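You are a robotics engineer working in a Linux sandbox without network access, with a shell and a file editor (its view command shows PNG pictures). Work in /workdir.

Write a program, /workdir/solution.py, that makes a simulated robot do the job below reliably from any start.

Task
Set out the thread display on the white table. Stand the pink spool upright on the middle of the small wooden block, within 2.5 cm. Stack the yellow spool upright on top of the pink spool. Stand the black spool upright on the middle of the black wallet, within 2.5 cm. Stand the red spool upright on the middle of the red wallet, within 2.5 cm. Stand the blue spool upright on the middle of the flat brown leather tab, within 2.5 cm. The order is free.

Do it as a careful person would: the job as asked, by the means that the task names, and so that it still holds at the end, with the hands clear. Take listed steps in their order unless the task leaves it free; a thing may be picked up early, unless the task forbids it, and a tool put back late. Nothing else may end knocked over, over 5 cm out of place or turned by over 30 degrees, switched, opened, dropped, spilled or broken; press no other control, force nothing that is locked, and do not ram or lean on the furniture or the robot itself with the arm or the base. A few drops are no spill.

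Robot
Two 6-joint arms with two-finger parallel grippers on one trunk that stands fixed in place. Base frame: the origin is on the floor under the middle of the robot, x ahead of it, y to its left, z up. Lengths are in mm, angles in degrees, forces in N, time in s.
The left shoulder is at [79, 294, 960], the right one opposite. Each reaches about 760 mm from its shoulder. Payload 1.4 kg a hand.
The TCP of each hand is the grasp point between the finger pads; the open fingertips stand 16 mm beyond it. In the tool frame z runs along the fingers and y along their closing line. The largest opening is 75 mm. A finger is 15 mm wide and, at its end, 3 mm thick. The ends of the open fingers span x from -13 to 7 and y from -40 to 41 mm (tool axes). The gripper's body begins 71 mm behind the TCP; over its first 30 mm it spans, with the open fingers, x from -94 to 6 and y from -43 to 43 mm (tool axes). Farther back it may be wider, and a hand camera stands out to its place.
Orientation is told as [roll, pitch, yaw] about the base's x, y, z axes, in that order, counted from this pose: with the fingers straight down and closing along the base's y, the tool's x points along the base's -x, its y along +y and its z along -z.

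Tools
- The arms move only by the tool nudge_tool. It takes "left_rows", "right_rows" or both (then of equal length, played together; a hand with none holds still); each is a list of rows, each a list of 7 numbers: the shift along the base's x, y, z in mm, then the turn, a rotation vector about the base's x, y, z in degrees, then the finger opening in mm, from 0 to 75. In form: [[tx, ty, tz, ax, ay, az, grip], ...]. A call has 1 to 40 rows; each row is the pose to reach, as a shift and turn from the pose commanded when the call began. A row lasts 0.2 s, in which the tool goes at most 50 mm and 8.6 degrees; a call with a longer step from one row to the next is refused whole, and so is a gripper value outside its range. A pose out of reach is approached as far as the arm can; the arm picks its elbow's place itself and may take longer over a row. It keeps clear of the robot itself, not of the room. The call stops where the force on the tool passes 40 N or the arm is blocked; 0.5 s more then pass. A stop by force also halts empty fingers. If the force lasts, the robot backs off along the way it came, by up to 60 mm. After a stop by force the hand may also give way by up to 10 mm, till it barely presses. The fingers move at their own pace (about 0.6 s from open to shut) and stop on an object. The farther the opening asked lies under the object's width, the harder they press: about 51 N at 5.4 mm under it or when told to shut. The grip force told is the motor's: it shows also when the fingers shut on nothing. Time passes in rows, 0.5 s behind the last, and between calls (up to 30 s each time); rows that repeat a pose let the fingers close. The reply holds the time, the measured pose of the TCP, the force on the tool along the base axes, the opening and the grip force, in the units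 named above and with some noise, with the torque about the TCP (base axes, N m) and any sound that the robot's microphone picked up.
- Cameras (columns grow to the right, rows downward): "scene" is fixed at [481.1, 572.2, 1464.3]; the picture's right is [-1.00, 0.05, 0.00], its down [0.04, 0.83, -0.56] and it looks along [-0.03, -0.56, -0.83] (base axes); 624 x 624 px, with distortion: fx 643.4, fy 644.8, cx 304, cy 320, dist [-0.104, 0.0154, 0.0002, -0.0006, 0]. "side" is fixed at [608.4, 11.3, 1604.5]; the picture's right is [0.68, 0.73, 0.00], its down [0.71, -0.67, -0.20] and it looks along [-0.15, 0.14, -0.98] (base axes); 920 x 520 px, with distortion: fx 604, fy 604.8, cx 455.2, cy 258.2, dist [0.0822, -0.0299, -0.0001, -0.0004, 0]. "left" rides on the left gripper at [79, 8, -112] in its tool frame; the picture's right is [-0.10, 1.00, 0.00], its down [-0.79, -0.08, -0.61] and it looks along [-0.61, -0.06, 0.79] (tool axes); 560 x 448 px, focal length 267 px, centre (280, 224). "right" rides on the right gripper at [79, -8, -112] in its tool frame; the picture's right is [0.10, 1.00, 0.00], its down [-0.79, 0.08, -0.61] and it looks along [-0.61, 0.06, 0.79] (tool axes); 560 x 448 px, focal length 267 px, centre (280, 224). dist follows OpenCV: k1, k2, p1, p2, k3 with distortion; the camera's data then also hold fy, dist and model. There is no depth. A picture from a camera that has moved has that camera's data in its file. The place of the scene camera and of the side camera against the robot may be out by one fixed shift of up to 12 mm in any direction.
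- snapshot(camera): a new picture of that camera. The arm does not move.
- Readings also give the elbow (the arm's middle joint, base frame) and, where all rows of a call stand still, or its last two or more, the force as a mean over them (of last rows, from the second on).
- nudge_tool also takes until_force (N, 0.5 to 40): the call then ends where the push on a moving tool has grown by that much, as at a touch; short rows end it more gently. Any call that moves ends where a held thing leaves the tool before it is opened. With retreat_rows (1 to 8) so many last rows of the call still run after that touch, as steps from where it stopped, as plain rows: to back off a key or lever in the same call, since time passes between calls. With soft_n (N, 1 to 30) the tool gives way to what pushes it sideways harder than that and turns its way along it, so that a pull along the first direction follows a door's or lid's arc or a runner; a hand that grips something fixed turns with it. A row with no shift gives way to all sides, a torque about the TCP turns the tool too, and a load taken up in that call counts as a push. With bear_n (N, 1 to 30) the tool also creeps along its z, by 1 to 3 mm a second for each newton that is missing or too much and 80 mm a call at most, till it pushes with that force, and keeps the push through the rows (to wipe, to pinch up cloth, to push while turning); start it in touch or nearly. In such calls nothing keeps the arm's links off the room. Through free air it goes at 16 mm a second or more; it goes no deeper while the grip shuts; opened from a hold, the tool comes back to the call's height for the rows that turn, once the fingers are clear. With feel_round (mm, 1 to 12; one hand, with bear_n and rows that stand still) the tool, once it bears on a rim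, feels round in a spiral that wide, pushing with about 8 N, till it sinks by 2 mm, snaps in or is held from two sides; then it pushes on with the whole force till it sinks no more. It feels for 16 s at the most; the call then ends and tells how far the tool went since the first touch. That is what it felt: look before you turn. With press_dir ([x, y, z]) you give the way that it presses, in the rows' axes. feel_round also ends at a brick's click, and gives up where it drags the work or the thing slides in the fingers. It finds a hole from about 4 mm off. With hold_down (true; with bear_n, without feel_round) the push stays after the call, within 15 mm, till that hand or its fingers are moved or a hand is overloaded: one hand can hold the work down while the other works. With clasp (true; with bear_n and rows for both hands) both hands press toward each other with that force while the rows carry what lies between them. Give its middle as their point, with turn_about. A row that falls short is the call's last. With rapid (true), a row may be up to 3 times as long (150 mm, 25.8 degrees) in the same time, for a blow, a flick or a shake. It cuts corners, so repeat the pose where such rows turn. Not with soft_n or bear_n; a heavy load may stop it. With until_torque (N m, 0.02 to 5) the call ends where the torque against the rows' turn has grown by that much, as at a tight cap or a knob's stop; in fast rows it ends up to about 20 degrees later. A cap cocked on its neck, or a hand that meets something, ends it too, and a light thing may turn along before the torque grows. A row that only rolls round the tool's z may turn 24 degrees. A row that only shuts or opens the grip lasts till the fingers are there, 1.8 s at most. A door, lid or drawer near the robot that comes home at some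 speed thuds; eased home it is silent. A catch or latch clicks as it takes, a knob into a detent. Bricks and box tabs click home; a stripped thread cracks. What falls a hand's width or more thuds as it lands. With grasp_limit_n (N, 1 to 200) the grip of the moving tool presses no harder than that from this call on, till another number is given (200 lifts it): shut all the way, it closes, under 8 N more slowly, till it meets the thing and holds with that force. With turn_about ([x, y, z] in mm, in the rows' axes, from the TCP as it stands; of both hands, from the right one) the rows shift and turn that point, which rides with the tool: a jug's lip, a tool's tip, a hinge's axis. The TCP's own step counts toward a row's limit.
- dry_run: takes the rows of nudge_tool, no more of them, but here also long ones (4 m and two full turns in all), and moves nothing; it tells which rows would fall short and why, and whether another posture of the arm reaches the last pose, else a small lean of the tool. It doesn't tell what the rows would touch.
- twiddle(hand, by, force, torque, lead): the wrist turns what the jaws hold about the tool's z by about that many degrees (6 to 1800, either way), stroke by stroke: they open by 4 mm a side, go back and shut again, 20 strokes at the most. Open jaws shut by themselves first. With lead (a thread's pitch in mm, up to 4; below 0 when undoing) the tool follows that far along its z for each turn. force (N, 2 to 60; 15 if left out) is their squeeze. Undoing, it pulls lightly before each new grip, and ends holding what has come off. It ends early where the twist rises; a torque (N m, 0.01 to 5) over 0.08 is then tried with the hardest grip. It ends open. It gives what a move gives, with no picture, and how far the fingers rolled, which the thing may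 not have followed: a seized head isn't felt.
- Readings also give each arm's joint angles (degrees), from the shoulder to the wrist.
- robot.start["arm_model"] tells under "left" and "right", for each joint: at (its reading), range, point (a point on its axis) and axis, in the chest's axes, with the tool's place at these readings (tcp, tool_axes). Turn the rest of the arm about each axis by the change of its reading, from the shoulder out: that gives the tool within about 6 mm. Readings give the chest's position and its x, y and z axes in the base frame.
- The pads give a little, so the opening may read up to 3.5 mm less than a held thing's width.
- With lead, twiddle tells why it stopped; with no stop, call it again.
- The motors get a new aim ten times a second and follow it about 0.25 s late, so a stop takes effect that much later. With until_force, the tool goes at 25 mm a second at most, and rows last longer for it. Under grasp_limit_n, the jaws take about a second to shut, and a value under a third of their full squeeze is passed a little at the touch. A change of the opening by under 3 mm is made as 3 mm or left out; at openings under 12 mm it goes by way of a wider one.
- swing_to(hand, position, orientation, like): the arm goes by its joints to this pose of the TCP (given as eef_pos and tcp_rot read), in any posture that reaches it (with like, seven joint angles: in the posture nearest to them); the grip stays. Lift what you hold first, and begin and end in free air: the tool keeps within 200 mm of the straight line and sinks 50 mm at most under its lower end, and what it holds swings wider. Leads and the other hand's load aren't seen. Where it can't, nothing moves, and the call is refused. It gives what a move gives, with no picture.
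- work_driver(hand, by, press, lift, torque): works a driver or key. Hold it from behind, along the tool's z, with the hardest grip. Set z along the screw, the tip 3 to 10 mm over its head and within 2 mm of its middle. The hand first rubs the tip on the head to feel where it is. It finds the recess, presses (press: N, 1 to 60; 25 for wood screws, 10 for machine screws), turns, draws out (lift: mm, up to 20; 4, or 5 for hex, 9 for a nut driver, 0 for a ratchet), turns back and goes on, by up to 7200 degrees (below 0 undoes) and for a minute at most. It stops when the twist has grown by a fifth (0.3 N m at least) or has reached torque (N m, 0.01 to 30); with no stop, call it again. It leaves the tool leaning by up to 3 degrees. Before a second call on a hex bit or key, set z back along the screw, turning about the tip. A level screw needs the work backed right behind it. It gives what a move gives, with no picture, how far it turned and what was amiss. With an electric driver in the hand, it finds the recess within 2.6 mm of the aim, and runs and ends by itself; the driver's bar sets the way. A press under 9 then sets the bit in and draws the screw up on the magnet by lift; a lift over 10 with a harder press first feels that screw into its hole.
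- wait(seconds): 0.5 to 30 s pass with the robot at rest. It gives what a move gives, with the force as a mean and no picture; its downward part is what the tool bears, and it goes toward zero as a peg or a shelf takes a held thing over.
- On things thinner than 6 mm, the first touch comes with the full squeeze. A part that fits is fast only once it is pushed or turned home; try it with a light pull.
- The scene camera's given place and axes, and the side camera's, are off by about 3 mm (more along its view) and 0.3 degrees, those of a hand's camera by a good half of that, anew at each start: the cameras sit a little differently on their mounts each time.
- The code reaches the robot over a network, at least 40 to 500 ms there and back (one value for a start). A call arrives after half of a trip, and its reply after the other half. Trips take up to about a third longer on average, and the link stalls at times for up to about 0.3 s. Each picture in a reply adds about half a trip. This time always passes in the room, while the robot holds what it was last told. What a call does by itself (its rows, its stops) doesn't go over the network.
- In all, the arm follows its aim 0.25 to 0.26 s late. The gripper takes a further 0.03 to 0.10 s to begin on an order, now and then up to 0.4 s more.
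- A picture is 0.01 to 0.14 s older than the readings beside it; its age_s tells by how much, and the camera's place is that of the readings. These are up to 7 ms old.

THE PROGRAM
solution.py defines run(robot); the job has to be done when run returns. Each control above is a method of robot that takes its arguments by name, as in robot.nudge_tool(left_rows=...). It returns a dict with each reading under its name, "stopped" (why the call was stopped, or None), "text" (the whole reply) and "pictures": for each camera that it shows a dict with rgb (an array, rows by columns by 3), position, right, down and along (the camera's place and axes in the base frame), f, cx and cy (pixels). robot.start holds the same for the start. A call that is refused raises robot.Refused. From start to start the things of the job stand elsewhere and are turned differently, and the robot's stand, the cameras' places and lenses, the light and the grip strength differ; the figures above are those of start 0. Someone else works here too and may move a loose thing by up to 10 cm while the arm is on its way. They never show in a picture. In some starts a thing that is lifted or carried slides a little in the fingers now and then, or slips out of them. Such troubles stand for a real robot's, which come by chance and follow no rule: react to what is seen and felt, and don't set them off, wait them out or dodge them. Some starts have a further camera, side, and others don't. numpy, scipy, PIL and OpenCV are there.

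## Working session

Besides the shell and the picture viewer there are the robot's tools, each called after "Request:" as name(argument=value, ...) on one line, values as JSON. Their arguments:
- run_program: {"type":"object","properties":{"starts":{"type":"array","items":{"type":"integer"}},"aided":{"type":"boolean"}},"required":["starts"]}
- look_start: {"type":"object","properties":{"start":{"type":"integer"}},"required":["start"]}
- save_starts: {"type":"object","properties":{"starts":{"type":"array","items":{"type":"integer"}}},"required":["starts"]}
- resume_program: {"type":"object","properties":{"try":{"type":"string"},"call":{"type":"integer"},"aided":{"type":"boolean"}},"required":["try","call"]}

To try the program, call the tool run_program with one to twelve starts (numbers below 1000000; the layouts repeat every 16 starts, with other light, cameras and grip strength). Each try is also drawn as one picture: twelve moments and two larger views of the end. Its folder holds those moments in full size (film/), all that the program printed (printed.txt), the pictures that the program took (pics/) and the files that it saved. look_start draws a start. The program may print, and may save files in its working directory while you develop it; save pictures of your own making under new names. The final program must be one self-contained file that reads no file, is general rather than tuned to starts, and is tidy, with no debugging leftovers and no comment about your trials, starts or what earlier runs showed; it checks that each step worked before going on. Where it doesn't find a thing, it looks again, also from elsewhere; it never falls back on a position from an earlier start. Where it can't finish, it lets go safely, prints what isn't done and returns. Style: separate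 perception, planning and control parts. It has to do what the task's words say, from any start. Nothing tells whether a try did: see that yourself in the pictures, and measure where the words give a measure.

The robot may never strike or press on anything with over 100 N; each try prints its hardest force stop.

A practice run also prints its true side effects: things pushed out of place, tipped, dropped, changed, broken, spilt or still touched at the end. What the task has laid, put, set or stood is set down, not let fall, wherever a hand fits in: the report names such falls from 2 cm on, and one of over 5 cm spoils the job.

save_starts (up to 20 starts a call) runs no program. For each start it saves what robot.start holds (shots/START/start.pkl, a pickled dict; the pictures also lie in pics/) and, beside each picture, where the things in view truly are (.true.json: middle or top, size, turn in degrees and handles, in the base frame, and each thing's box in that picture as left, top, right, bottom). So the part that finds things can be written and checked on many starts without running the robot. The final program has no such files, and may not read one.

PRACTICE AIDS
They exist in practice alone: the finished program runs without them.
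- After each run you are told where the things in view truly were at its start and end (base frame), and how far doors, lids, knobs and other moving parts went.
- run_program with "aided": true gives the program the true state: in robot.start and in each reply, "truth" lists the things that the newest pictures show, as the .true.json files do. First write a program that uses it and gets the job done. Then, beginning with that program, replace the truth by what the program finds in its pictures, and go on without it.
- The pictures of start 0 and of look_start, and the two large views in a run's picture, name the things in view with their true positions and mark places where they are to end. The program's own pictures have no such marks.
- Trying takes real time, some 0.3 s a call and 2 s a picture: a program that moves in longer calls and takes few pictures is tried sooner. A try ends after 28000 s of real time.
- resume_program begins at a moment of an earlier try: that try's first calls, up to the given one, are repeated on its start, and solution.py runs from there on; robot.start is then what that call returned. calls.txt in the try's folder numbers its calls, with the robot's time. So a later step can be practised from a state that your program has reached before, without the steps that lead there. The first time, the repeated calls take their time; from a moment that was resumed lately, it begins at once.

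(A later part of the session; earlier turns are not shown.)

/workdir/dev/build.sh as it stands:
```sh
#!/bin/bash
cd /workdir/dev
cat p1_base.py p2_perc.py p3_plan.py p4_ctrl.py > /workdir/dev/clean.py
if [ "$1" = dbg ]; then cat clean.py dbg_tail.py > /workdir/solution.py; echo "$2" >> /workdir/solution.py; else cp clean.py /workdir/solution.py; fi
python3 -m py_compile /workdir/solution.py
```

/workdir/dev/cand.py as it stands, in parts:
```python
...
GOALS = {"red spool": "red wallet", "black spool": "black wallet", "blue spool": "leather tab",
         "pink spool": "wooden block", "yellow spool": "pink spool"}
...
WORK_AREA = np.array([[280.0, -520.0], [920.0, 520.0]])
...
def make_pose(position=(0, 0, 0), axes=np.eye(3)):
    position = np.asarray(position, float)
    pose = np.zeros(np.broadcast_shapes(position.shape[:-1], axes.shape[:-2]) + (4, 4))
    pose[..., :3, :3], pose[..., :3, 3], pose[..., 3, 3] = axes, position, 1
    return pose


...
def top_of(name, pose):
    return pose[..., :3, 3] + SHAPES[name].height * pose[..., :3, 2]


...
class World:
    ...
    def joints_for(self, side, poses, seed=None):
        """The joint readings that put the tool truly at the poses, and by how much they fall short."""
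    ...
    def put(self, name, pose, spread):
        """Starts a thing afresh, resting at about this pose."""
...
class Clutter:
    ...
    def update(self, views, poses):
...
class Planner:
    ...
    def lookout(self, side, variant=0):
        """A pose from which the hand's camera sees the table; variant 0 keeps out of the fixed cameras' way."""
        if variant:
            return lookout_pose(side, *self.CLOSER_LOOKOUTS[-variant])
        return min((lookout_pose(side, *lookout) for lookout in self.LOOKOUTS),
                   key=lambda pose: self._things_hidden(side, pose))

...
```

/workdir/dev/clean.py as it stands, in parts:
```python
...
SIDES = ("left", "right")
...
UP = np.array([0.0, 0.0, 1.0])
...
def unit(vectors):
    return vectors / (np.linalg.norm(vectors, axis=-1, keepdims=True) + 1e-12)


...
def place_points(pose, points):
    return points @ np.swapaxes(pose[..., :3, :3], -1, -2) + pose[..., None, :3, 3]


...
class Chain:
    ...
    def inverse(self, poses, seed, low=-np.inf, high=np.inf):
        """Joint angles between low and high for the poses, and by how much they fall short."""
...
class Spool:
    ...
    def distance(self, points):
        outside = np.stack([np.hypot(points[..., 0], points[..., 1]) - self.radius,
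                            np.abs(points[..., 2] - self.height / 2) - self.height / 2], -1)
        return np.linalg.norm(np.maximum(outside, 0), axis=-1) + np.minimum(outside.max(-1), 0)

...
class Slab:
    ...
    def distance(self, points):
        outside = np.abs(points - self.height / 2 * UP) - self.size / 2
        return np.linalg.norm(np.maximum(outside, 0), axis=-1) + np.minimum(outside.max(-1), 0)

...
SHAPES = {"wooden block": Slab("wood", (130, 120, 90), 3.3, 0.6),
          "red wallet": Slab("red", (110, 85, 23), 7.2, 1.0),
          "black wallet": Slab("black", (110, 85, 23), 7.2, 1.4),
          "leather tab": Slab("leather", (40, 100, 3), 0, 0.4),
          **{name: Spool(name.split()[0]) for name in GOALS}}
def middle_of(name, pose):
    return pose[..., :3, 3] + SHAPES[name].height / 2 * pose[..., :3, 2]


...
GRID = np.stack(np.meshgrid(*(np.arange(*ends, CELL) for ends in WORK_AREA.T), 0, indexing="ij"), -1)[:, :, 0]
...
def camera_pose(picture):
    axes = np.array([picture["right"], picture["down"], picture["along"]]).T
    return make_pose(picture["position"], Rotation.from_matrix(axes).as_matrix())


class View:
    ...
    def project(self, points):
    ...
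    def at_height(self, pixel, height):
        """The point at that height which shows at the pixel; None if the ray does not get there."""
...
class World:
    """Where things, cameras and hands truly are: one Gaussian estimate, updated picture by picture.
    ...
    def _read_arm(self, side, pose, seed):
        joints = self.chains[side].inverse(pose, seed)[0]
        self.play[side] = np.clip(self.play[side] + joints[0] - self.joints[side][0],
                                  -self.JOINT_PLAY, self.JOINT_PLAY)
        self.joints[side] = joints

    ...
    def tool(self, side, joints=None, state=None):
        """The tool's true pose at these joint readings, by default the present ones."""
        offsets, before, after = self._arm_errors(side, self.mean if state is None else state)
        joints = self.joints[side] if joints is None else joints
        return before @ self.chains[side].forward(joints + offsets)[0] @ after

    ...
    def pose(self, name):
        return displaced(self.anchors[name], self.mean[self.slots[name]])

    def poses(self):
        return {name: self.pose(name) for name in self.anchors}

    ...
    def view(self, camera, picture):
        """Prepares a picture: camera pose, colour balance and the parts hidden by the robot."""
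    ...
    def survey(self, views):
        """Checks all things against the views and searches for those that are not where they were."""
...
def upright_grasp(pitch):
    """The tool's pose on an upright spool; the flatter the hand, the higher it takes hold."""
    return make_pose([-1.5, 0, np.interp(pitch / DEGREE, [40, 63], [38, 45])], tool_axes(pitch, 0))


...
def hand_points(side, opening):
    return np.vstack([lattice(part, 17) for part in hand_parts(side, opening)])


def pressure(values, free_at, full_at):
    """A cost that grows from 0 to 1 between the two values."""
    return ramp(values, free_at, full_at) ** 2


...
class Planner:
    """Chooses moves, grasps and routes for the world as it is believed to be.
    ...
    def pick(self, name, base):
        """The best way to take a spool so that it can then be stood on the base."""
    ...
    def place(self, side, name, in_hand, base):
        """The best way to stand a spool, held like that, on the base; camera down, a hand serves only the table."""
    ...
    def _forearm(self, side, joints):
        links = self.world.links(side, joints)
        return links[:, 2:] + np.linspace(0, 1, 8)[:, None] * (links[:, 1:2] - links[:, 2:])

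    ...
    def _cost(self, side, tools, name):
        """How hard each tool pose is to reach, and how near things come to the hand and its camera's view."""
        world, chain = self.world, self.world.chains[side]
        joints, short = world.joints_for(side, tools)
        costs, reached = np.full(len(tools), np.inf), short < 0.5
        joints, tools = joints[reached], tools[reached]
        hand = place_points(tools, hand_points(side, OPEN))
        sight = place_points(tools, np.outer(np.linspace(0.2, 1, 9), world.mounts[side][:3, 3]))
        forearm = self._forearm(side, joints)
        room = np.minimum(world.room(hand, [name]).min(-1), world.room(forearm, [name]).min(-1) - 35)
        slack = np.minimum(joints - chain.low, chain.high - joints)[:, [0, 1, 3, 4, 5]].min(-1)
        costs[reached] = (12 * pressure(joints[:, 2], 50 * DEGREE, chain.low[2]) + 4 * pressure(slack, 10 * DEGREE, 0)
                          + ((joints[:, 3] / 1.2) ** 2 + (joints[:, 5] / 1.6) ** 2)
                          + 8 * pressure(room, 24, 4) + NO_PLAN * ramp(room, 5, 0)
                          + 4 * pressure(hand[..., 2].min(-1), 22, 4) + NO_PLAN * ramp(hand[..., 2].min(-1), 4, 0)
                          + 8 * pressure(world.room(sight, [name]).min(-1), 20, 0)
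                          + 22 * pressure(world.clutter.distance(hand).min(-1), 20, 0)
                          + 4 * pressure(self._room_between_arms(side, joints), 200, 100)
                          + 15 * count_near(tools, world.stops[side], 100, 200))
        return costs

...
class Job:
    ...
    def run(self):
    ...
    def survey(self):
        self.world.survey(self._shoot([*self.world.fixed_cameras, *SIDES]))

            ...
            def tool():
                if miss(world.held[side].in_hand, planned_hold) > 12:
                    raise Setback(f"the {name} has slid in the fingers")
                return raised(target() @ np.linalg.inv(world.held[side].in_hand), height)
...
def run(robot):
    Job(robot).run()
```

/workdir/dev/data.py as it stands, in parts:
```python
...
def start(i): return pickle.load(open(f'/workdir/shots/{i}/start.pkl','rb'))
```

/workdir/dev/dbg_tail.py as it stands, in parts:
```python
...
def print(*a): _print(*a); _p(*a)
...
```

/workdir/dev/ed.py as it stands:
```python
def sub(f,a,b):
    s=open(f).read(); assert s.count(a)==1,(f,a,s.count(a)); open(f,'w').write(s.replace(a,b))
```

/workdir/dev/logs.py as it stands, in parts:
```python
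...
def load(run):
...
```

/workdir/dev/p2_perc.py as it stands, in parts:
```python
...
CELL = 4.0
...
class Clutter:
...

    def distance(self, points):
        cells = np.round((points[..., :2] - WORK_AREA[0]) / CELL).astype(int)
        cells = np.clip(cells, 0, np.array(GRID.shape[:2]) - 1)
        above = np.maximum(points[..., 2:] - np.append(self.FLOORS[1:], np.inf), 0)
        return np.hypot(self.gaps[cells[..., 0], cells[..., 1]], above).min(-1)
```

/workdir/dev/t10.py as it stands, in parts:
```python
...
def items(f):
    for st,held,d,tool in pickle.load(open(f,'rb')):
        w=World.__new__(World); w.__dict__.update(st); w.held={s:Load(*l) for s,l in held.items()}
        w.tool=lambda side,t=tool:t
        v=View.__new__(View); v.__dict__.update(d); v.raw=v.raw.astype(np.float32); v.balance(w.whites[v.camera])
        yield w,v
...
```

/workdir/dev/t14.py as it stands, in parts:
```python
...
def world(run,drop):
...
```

```bash
cd /workdir/dev && export OMP_NUM_THREADS=1 && cat > t25.py <<'E'
"""rebuilds the world at the surveys of a clean run from its pictures; pickles nothing"""
import sys,os,glob,json,pickle,numpy as np,cv2
exec(open(os.environ.get('SRC','clean.py')).read())
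np.set_printoptions(suppress=True,precision=1,linewidth=200)
def pic(f):
    j=json.load(open(f[:-3]+'json')); j['rgb']=cv2.imread(f)[...,::-1].copy(); return j
def rebuild(run,upto):
    d='/workdir/runs/%s/pics/'%run; st=pickle.load(open('/workdir/shots/%s/start.pkl'%run.split('start')[1],'rb'))
    w=World(st); order=[*w.fixed_cameras,*SIDES]; w.survey([w.view(c,st['pictures'][c]) for c in order])
    for f in sorted(glob.glob(d+'*_scene.png'))[1:]:
        k=int(f.split('/')[-1][:3])
        if k>upto: break
        P={c:pic(d+'%03d_%s.png'%(k+i,c)) for i,c in enumerate(order)}
        for s in SIDES: w._read_arm(s,camera_pose(P[s])@np.linalg.inv(w.mounts[s]),w.joints[s])
        w.survey([w.view(c,P[c]) for c in order])
    return w
if __name__=='__main__':
    w=rebuild('030_start70006',149); pl=Planner(w); d='/workdir/runs/030_start70006/pics/'
    print({n:p[:3,3] for n,p in w.poses().items()})
    pk=pl.pick('yellow spool','pink spool'); print(pk.cost,pk.side)
    tools=[]
    for k in (165,171,175):
        j=w.chains['left'].inverse(camera_pose(pic(d+'%d_left.png'%k))@np.linalg.inv(w.mounts['left']),w.joints['left'])[0]; t=w.tool('left',j); tools.append(t)
        hp=place_points(t,hand_points('left',60)); dist=w.clutter.distance(hp); i=dist.argmin()
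        print(k,t[:3,3],'pitch %.0f yaw %.0f'%(np.degrees(np.arcsin(np.cross(t[:3,1],UP)@t[:3,2])),np.degrees(np.arctan2(-t[0,1],t[1,1]))),'clutter gap %.0f at'%dist[i],hp[i],'forearm',w.clutter.distance(pl._forearm('left',j[None])).min())
    pickle.dump((w.clutter.gaps,w.poses(),tools),open('/tmp/c.pkl','wb'))
    h=(w.clutter.gaps==0).sum(-1); im=np.array([[255,255,255],[150,255,150],[0,255,255],[0,150,255],[0,0,255]],np.uint8)[h]
    for n,p in w.poses().items(): im[SHAPES[n].distance(place_points(np.linalg.inv(p),GRID*[1,1,0]+middle_of(n,p)*UP))<0]=(200,120,0)
    im=cv2.resize(im,None,fx=4,fy=4,interpolation=0)
    for q in place_points(tools[1],hand_points('left',60)): cv2.circle(im,(int(q[1]+522),int(q[0]-278)),1,(0,0,0),-1)
    A=im[::-1,::-1][100:,:600].copy()
    v=w.view('side',pic(d+'150_side.png')); B=v.raw[...,::-1].astype(np.uint8).copy()
    for q in v.project(place_points(tools[1],hand_points('left',60))): cv2.circle(B,tuple(q.astype(int)),1,(0,255,0),-1)
    cv2.imwrite('/tmp/m.png',np.hstack([A[:520],B]))
E
python3 t25.py
```

```text
{'wooden block': array([561. , 305. ,   0.1]), 'red wallet': array([667.4, -62. ,  -0.4]), 'black wallet': array([702. , 105.8,  -0.2]), 'red spool': array([674.7, -64.2,  24.6]), 'black spool': array([698.9, 107. ,  25.2]), 'blue spool': array([ 439.1, -143.4,    1.1]), 'yellow spool': array([416.7,  17.8,  -0.1]), 'pink spool': array([565.2, 309.1,  91.9])}
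0.13167149447368598 left
165 [560.1 307.  225.9] pitch 39 yaw 1 clutter gap 48 at [600.3 337.  324.4] forearm 202.30078125
171 [559.9 304.2 189. ] pitch 39 yaw 1 clutter gap 48 at [601.2 334.9 286.9] forearm 202.30078125
175 [558.2 302.7 240. ] pitch 39 yaw 1 clutter gap 48 at [599.7 333.7 337.7] forearm 202.30078125
```

View /tmp/m.png

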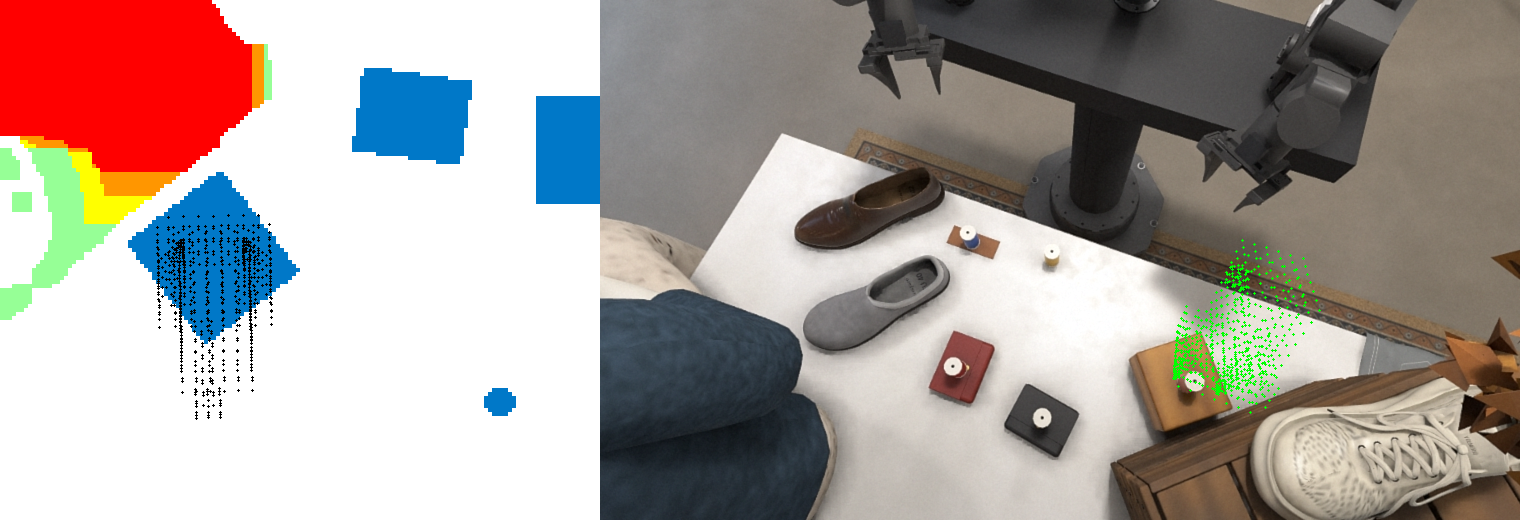

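```bash
cd /workdir/dev && export OMP_NUM_THREADS=1 && cp clean.py keep/clean_v2.py && cp p3_plan.py keep/p3_plan_v2.py && python3 - <<'E'
from ed import sub
sub('p3_plan.py','''                          + 22 * pressure(world.clutter.distance(hand).min(-1), 20, 0)
''','''                          + 22 * pressure(world.clutter.distance(hand).min(-1), 20, 0)
                          + 3 * pressure(world.clutter.distance(hand * [1, 1, 0]).min(-1), 60, 0)
''')
E
cat p1_base.py p2_perc.py p3_plan.py p4_ctrl.py > cand.py
cat > t26.py <<'E'
from t25 import *
w=rebuild('030_start70006',149); pl=Planner(w); d='/workdir/runs/030_start70006/pics/'
v=w.view('side',pic(d+'150_side.png'))
for top in (300,315,330):
    a,b=(v.at_height(np.array(p,float),top) for p in ((513,466),(765,375))); n=unit(np.cross(b-a,UP)); n*=np.sign(n@(w.pose('wooden block')[:3,3]-a))
    out=[]
    for name,base in (('yellow spool','pink spool'),):
        pk=pl.pick(name,base); ih=np.linalg.inv(np.linalg.inv(w.pose(name))@w.pose(name)@pk.on_spool); 
        g=w.pose(name)@pk.on_spool; pitch=np.arcsin(np.cross(g[:3,1],UP)@g[:3,2]); ih=np.linalg.inv(upright_grasp(pitch))
        p=pl.place(pk.side,name,ih,base); t=w.pose(base)@p.on_base@np.linalg.inv(ih); hp=place_points(t,hand_points('left',60))
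        print('crate top',top,'edge yaw %.0f'%np.degrees(np.arctan2(*(b-a)[1::-1])),'block gap %.0f'%((place_points(w.pose('wooden block'),SHAPES['wooden block'].hull)-a)@n).min(),pk.side,'cost %.1f pitch %.0f yaw %.0f'%(pk.cost,np.degrees(pitch),np.degrees(np.arctan2(-t[0,1],t[1,1]))),'hand gap to crate face %.0f'%((hp-a)@n)[hp[:,2]<top].min())
E
(SRC=keep/clean_v2.py python3 t26.py > /tmp/a.txt 2>&1) & SRC=cand.py python3 t26.py > /tmp/b.txt 2>&1; wait; echo OLD; cat /tmp/a.txt; echo NEW; cat /tmp/b.txt
```

```text
OLD
crate top 300 edge yaw 129 block gap -5 left cost 0.1 pitch 38 yaw 1 hand gap to crate face -6
crate top 315 edge yaw 129 block gap -7 left cost 0.1 pitch 38 yaw 1 hand gap to crate face -7
crate top 330 edge yaw 129 block gap -9 left cost 0.1 pitch 38 yaw 1 hand gap to crate face -9
NEW
crate top 300 edge yaw 129 block gap -5 left cost 0.5 pitch 45 yaw 33 hand gap to crate face 21
crate top 315 edge yaw 129 block gap -7 left cost 0.5 pitch 45 yaw 33 hand gap to crate face 19
crate top 330 edge yaw 129 block gap -9 left cost 0.5 pitch 45 yaw 33 hand gap to crate face 17
```

```bash
cd /workdir/dev && export OMP_NUM_THREADS=1 && cat > t27.py <<'E'
import pickle,sys,numpy as np,cv2
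A,B={},{}
exec(open('keep/clean_v2.py').read(),A); exec(open('cand.py').read(),B)
globals().update({k:v for k,v in B.items() if not k.startswith('__')})
def one(s):
    st=pickle.load(open('/workdir/shots/%d/start.pkl'%s,'rb')); w=World(st); w.survey([w.view(c,st['pictures'][c]) for c in [*w.fixed_cameras,*SIDES]])
    for side in SIDES: w.joints[side]=w.joints_for(side,Planner(w).lookout(side),w.chains[side].zero)[0]
    row=[]
    for name in GOALS:
        base=GOALS[name]; r=[]
        for G in (A,B):
            pl=G['Planner'](w); pk=pl.pick(name,base)
            if pk.side is None: r.append((np.inf,'-',0,0,0,0,0)); continue
            g=w.pose(name)@pk.on_spool; pitch=np.arcsin(np.cross(g[:3,1],UP)@g[:3,2]); ih=np.linalg.inv(upright_grasp(pitch)); p=pl.place(pk.side,name,ih,base)
            sp=w.pose(base)@p.on_base; t=sp@np.linalg.inv(ih); yaw=lambda t:np.degrees(np.arctan2(-t[0,1],t[1,1]))
            r.append((pk.cost,pk.side[0],np.degrees(pitch),yaw(g),yaw(t),np.linalg.norm(p.on_base[:2,3]),np.degrees(w.joints_for(pk.side,t)[0][2])))
        f=lambda x:'%.1f %s p%.0f y%.0f>%.0f s%.0f e%.0f'%x
        if r[0][1]!=r[1][1] or np.abs(np.subtract(r[0][2:],r[1][2:])).max()>3 or r[1][0]-r[0][0]>1: row.append('%s [%s] -> [%s]'%(name[:3],f(r[0]),f(r[1])))
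        w.put(name,make_pose(top_of(base,w.pose(base))),3)
    return '%d: '%s+'; '.join(row)
if __name__=='__main__':
    from multiprocessing import Pool
    cv2.setNumThreads(1)
    with Pool(2) as p: print('\n'.join(p.map(one,range(304,320),1)))
E
time python3 t27.py
```

```text
304: red [5.4 r p60 y22>15 s5 e44] -> [7.4 r p60 y22>15 s5 e44]; blu [0.1 l p38 y-46>-43 s0 e67] -> [0.6 l p45 y-54>-35 s0 e77]
305: red [0.6 r p54 y14>17 s0 e51] -> [1.5 l p57 y-58>-19 s0 e45]; blu [0.1 l p38 y-57>-49 s0 e94] -> [1.0 l p50 y-1>-73 s0 e102]
306: red [1.1 r p50 y-23>13 s0 e51] -> [2.8 r p57 y-23>-11 s0 e50]; blu [0.1 l p38 y-54>-66 s0 e70] -> [0.7 l p50 y-14>-18 s0 e76]
307: red [0.3 r p45 y20>21 s0 e54] -> [0.5 r p45 y20>5 s0 e50]; blu [0.1 l p38 y-39>-67 s0 e70] -> [0.4 l p38 y-39>-35 s0 e69]
308: red [0.3 r p50 y18>13 s0 e56] -> [1.0 r p50 y18>-3 s0 e48]; bla [3.9 r p60 y75>30 s5 e44] -> [4.3 l p54 y29>-5 s0 e56]; blu [0.1 l p38 y-52>-66 s0 e65] -> [0.6 l p45 y-60>-26 s0 e73]
309: red [0.2 r p45 y26>22 s0 e61] -> [0.8 r p54 y-22>-2 s0 e67]; blu [0.1 l p38 y-47>-59 s0 e66] -> [0.6 l p45 y-63>-27 s0 e73]
310: red [0.5 r p50 y18>12 s0 e55] -> [1.1 r p57 y-22>-12 s0 e51]; blu [0.1 l p38 y-62>-58 s0 e67] -> [0.9 l p45 y-6>-34 s0 e75]
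311: red [0.3 r p45 y21>21 s0 e49] -> [0.8 r p50 y-27>-3 s0 e50]; blu [0.1 l p38 y-36>-58 s0 e69] -> [1.0 l p45 y-12>-42 s0 e80]
312: red [0.3 r p45 y30>16 s0 e60] -> [1.2 r p45 y22>-8 s0 e53]; bla [1.8 r p60 y78>26 s5 e46] -> [2.5 r p60 y-18>26 s5 e46]; blu [0.2 l p45 y-58>-53 s0 e59] -> [0.6 l p45 y-58>-45 s0 e59]; pin [0.2 l p30 y-33>-15 s0 e88] -> [0.5 l p45 y7>-39 s0 e104]; yel [0.1 l p38 y-44>-15 s0 e96] -> [0.4 l p45 y-20>-39 s0 e101]
313: red [0.2 r p45 y39>17 s0 e54] -> [0.9 r p50 y-9>-7 s0 e57]; bla [0.8 r p57 y71>27 s5 e49] -> [1.4 r p57 y63>27 s5 e49]; blu [0.2 l p38 y-56>-61 s0 e51] -> [0.5 l p45 y-56>-37 s0 e61]
314: red [0.3 r p45 y20>16 s0 e60] -> [0.9 r p54 y-28>-8 s0 e66]; blu [0.2 l p45 y-41>-62 s0 e59] -> [0.6 l p50 y-17>-38 s0 e65]
315: red [0.6 r p45 y32>13 s5 e49] -> [0.8 r p50 y32>-3 s0 e50]; blu [0.1 l p38 y-46>-66 s0 e69] -> [0.6 l p45 y-22>-34 s0 e79]
316: red [0.2 r p45 y36>16 s0 e54] -> [0.7 r p50 y-12>-8 s0 e56]; bla [1.0 r p57 y63>26 s5 e47] -> [1.1 r p57 y31>26 s5 e47]; blu [0.2 l p45 y-42>-64 s0 e65] -> [0.6 l p50 y-26>-72 s0 e70]
317: red [0.9 r p57 y18>15 s0 e49] -> [2.5 r p57 y18>7 s0 e47]; bla [9.0 r p63 y68>25 s9 e39] -> [9.0 r p63 y52>25 s9 e39]; blu [0.2 r p30 y48>12 s0 e111] -> [0.9 r p45 y48>-20 s0 e118]
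318: red [0.4 r p50 y53>12 s0 e53] -> [0.9 r p50 y-3>4 s0 e50]; blu [0.1 l p38 y-55>-45 s0 e75] -> [0.8 l p38 y-55>-93 s0 e63]
319: red [1.2 r p50 y55>13 s0 e48] -> [2.2 r p50 y-1>5 s5 e49]; blu [0.1 l p38 y-61>-66 s0 e68] -> [1.1 l p54 y-5>-66 s0 e87]
real	3m54.139s
user	7m35.688s
sys	0m1.611s
```

```bash
cd /workdir/dev && export OMP_NUM_THREADS=1 && cp p2_perc.py keep/p2_perc_v2.py && python3 - <<'E'
from ed import sub
sub('p3_plan.py','world.clutter.distance(hand * [1, 1, 0]).min(-1), 60, 0)','world.clutter.distance_from_tall(hand).min(-1), 60, 0)')
sub('p2_perc.py','''    def distance(self, points):
        cells = np.round((points[..., :2] - WORK_AREA[0]) / CELL).astype(int)
        cells = np.clip(cells, 0, np.array(GRID.shape[:2]) - 1)
        above = np.maximum(points[..., 2:] - np.append(self.FLOORS[1:], np.inf), 0)
        return np.hypot(self.gaps[cells[..., 0], cells[..., 1]], above).min(-1)
''','''    def _gaps_at(self, points):
        cells = np.round((points[..., :2] - WORK_AREA[0]) / CELL).astype(int)
        cells = np.clip(cells, 0, np.array(GRID.shape[:2]) - 1)
        return self.gaps[cells[..., 0], cells[..., 1]]

    def distance(self, points):
        above = np.maximum(points[..., 2:] - np.append(self.FLOORS[1:], np.inf), 0)
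        return np.hypot(self._gaps_at(points), above).min(-1)

    def distance_from_tall(self, points):
        """The level distance from what rises above the lowest layer, and so may be taller than it is mapped."""
        return self._gaps_at(points)[..., 1]
''')
E
cat p1_base.py p2_perc.py p3_plan.py p4_ctrl.py > cand.py; SRC=cand.py python3 t26.py; time python3 t27.py
```

```text
crate top 300 edge yaw 129 block gap -5 left cost 0.5 pitch 45 yaw 33 hand gap to crate face 21
crate top 315 edge yaw 129 block gap -7 left cost 0.5 pitch 45 yaw 33 hand gap to crate face 19
crate top 330 edge yaw 129 block gap -9 left cost 0.5 pitch 45 yaw 33 hand gap to crate face 17
304: blu [0.1 l p38 y-46>-43 s0 e67] -> [0.4 l p38 y-46>-27 s0 e64]
305: blu [0.1 l p38 y-57>-49 s0 e94] -> [0.6 l p45 y-1>-73 s0 e98]
306: blu [0.1 l p38 y-54>-66 s0 e70] -> [0.2 l p38 y-54>-34 s0 e68]
307: blu [0.1 l p38 y-39>-67 s0 e70] -> [0.3 l p38 y-39>-35 s0 e69]
308: blu [0.1 l p38 y-52>-66 s0 e65] -> [0.1 l p38 y-52>-42 s0 e67]
309: 
310: 
311: blu [0.1 l p38 y-36>-58 s0 e69] -> [0.3 l p38 y-36>-34 s0 e68]
312: blu [0.2 l p45 y-58>-53 s0 e59] -> [0.2 l p45 y-58>-61 s0 e59]
313: 
314: 
315: 
316: 
317: 
318: blu [0.1 l p38 y-55>-45 s0 e75] -> [0.3 l p38 y-55>-77 s0 e71]
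319: blu [0.1 l p38 y-61>-66 s0 e68] -> [0.2 l p38 y-61>-42 s0 e70]
real	4m7.255s
user	7m59.839s
sys	0m1.561s
```

```bash
cd /workdir/dev && ./build.sh && md5sum ../solution.py clean.py cand.py && diff keep/clean_v2.py ../solution.py; awk 'length>120{print FILENAME": "FNR}' ../solution.py
```

```text
e6c3993f168faaff172af4c3edfefe7d  ../solution.py
e6c3993f168faaff172af4c3edfefe7d  clean.py
e6c3993f168faaff172af4c3edfefe7d  cand.py
980c980
<     def distance(self, points):
---
>     def _gaps_at(self, points):
982a983,985
>         return self.gaps[cells[..., 0], cells[..., 1]]
> 
>     def distance(self, points):
984c987,991
<         return np.hypot(self.gaps[cells[..., 0], cells[..., 1]], above).min(-1)
---
>         return np.hypot(self._gaps_at(points), above).min(-1)
> 
>     def distance_from_tall(self, points):
>         """The level distance from what rises above the lowest layer, and so may be taller than it is mapped."""
>         return self._gaps_at(points)[..., 1]
1221a1229
>                           + 3 * pressure(world.clutter.distance_from_tall(hand).min(-1), 60, 0)
```

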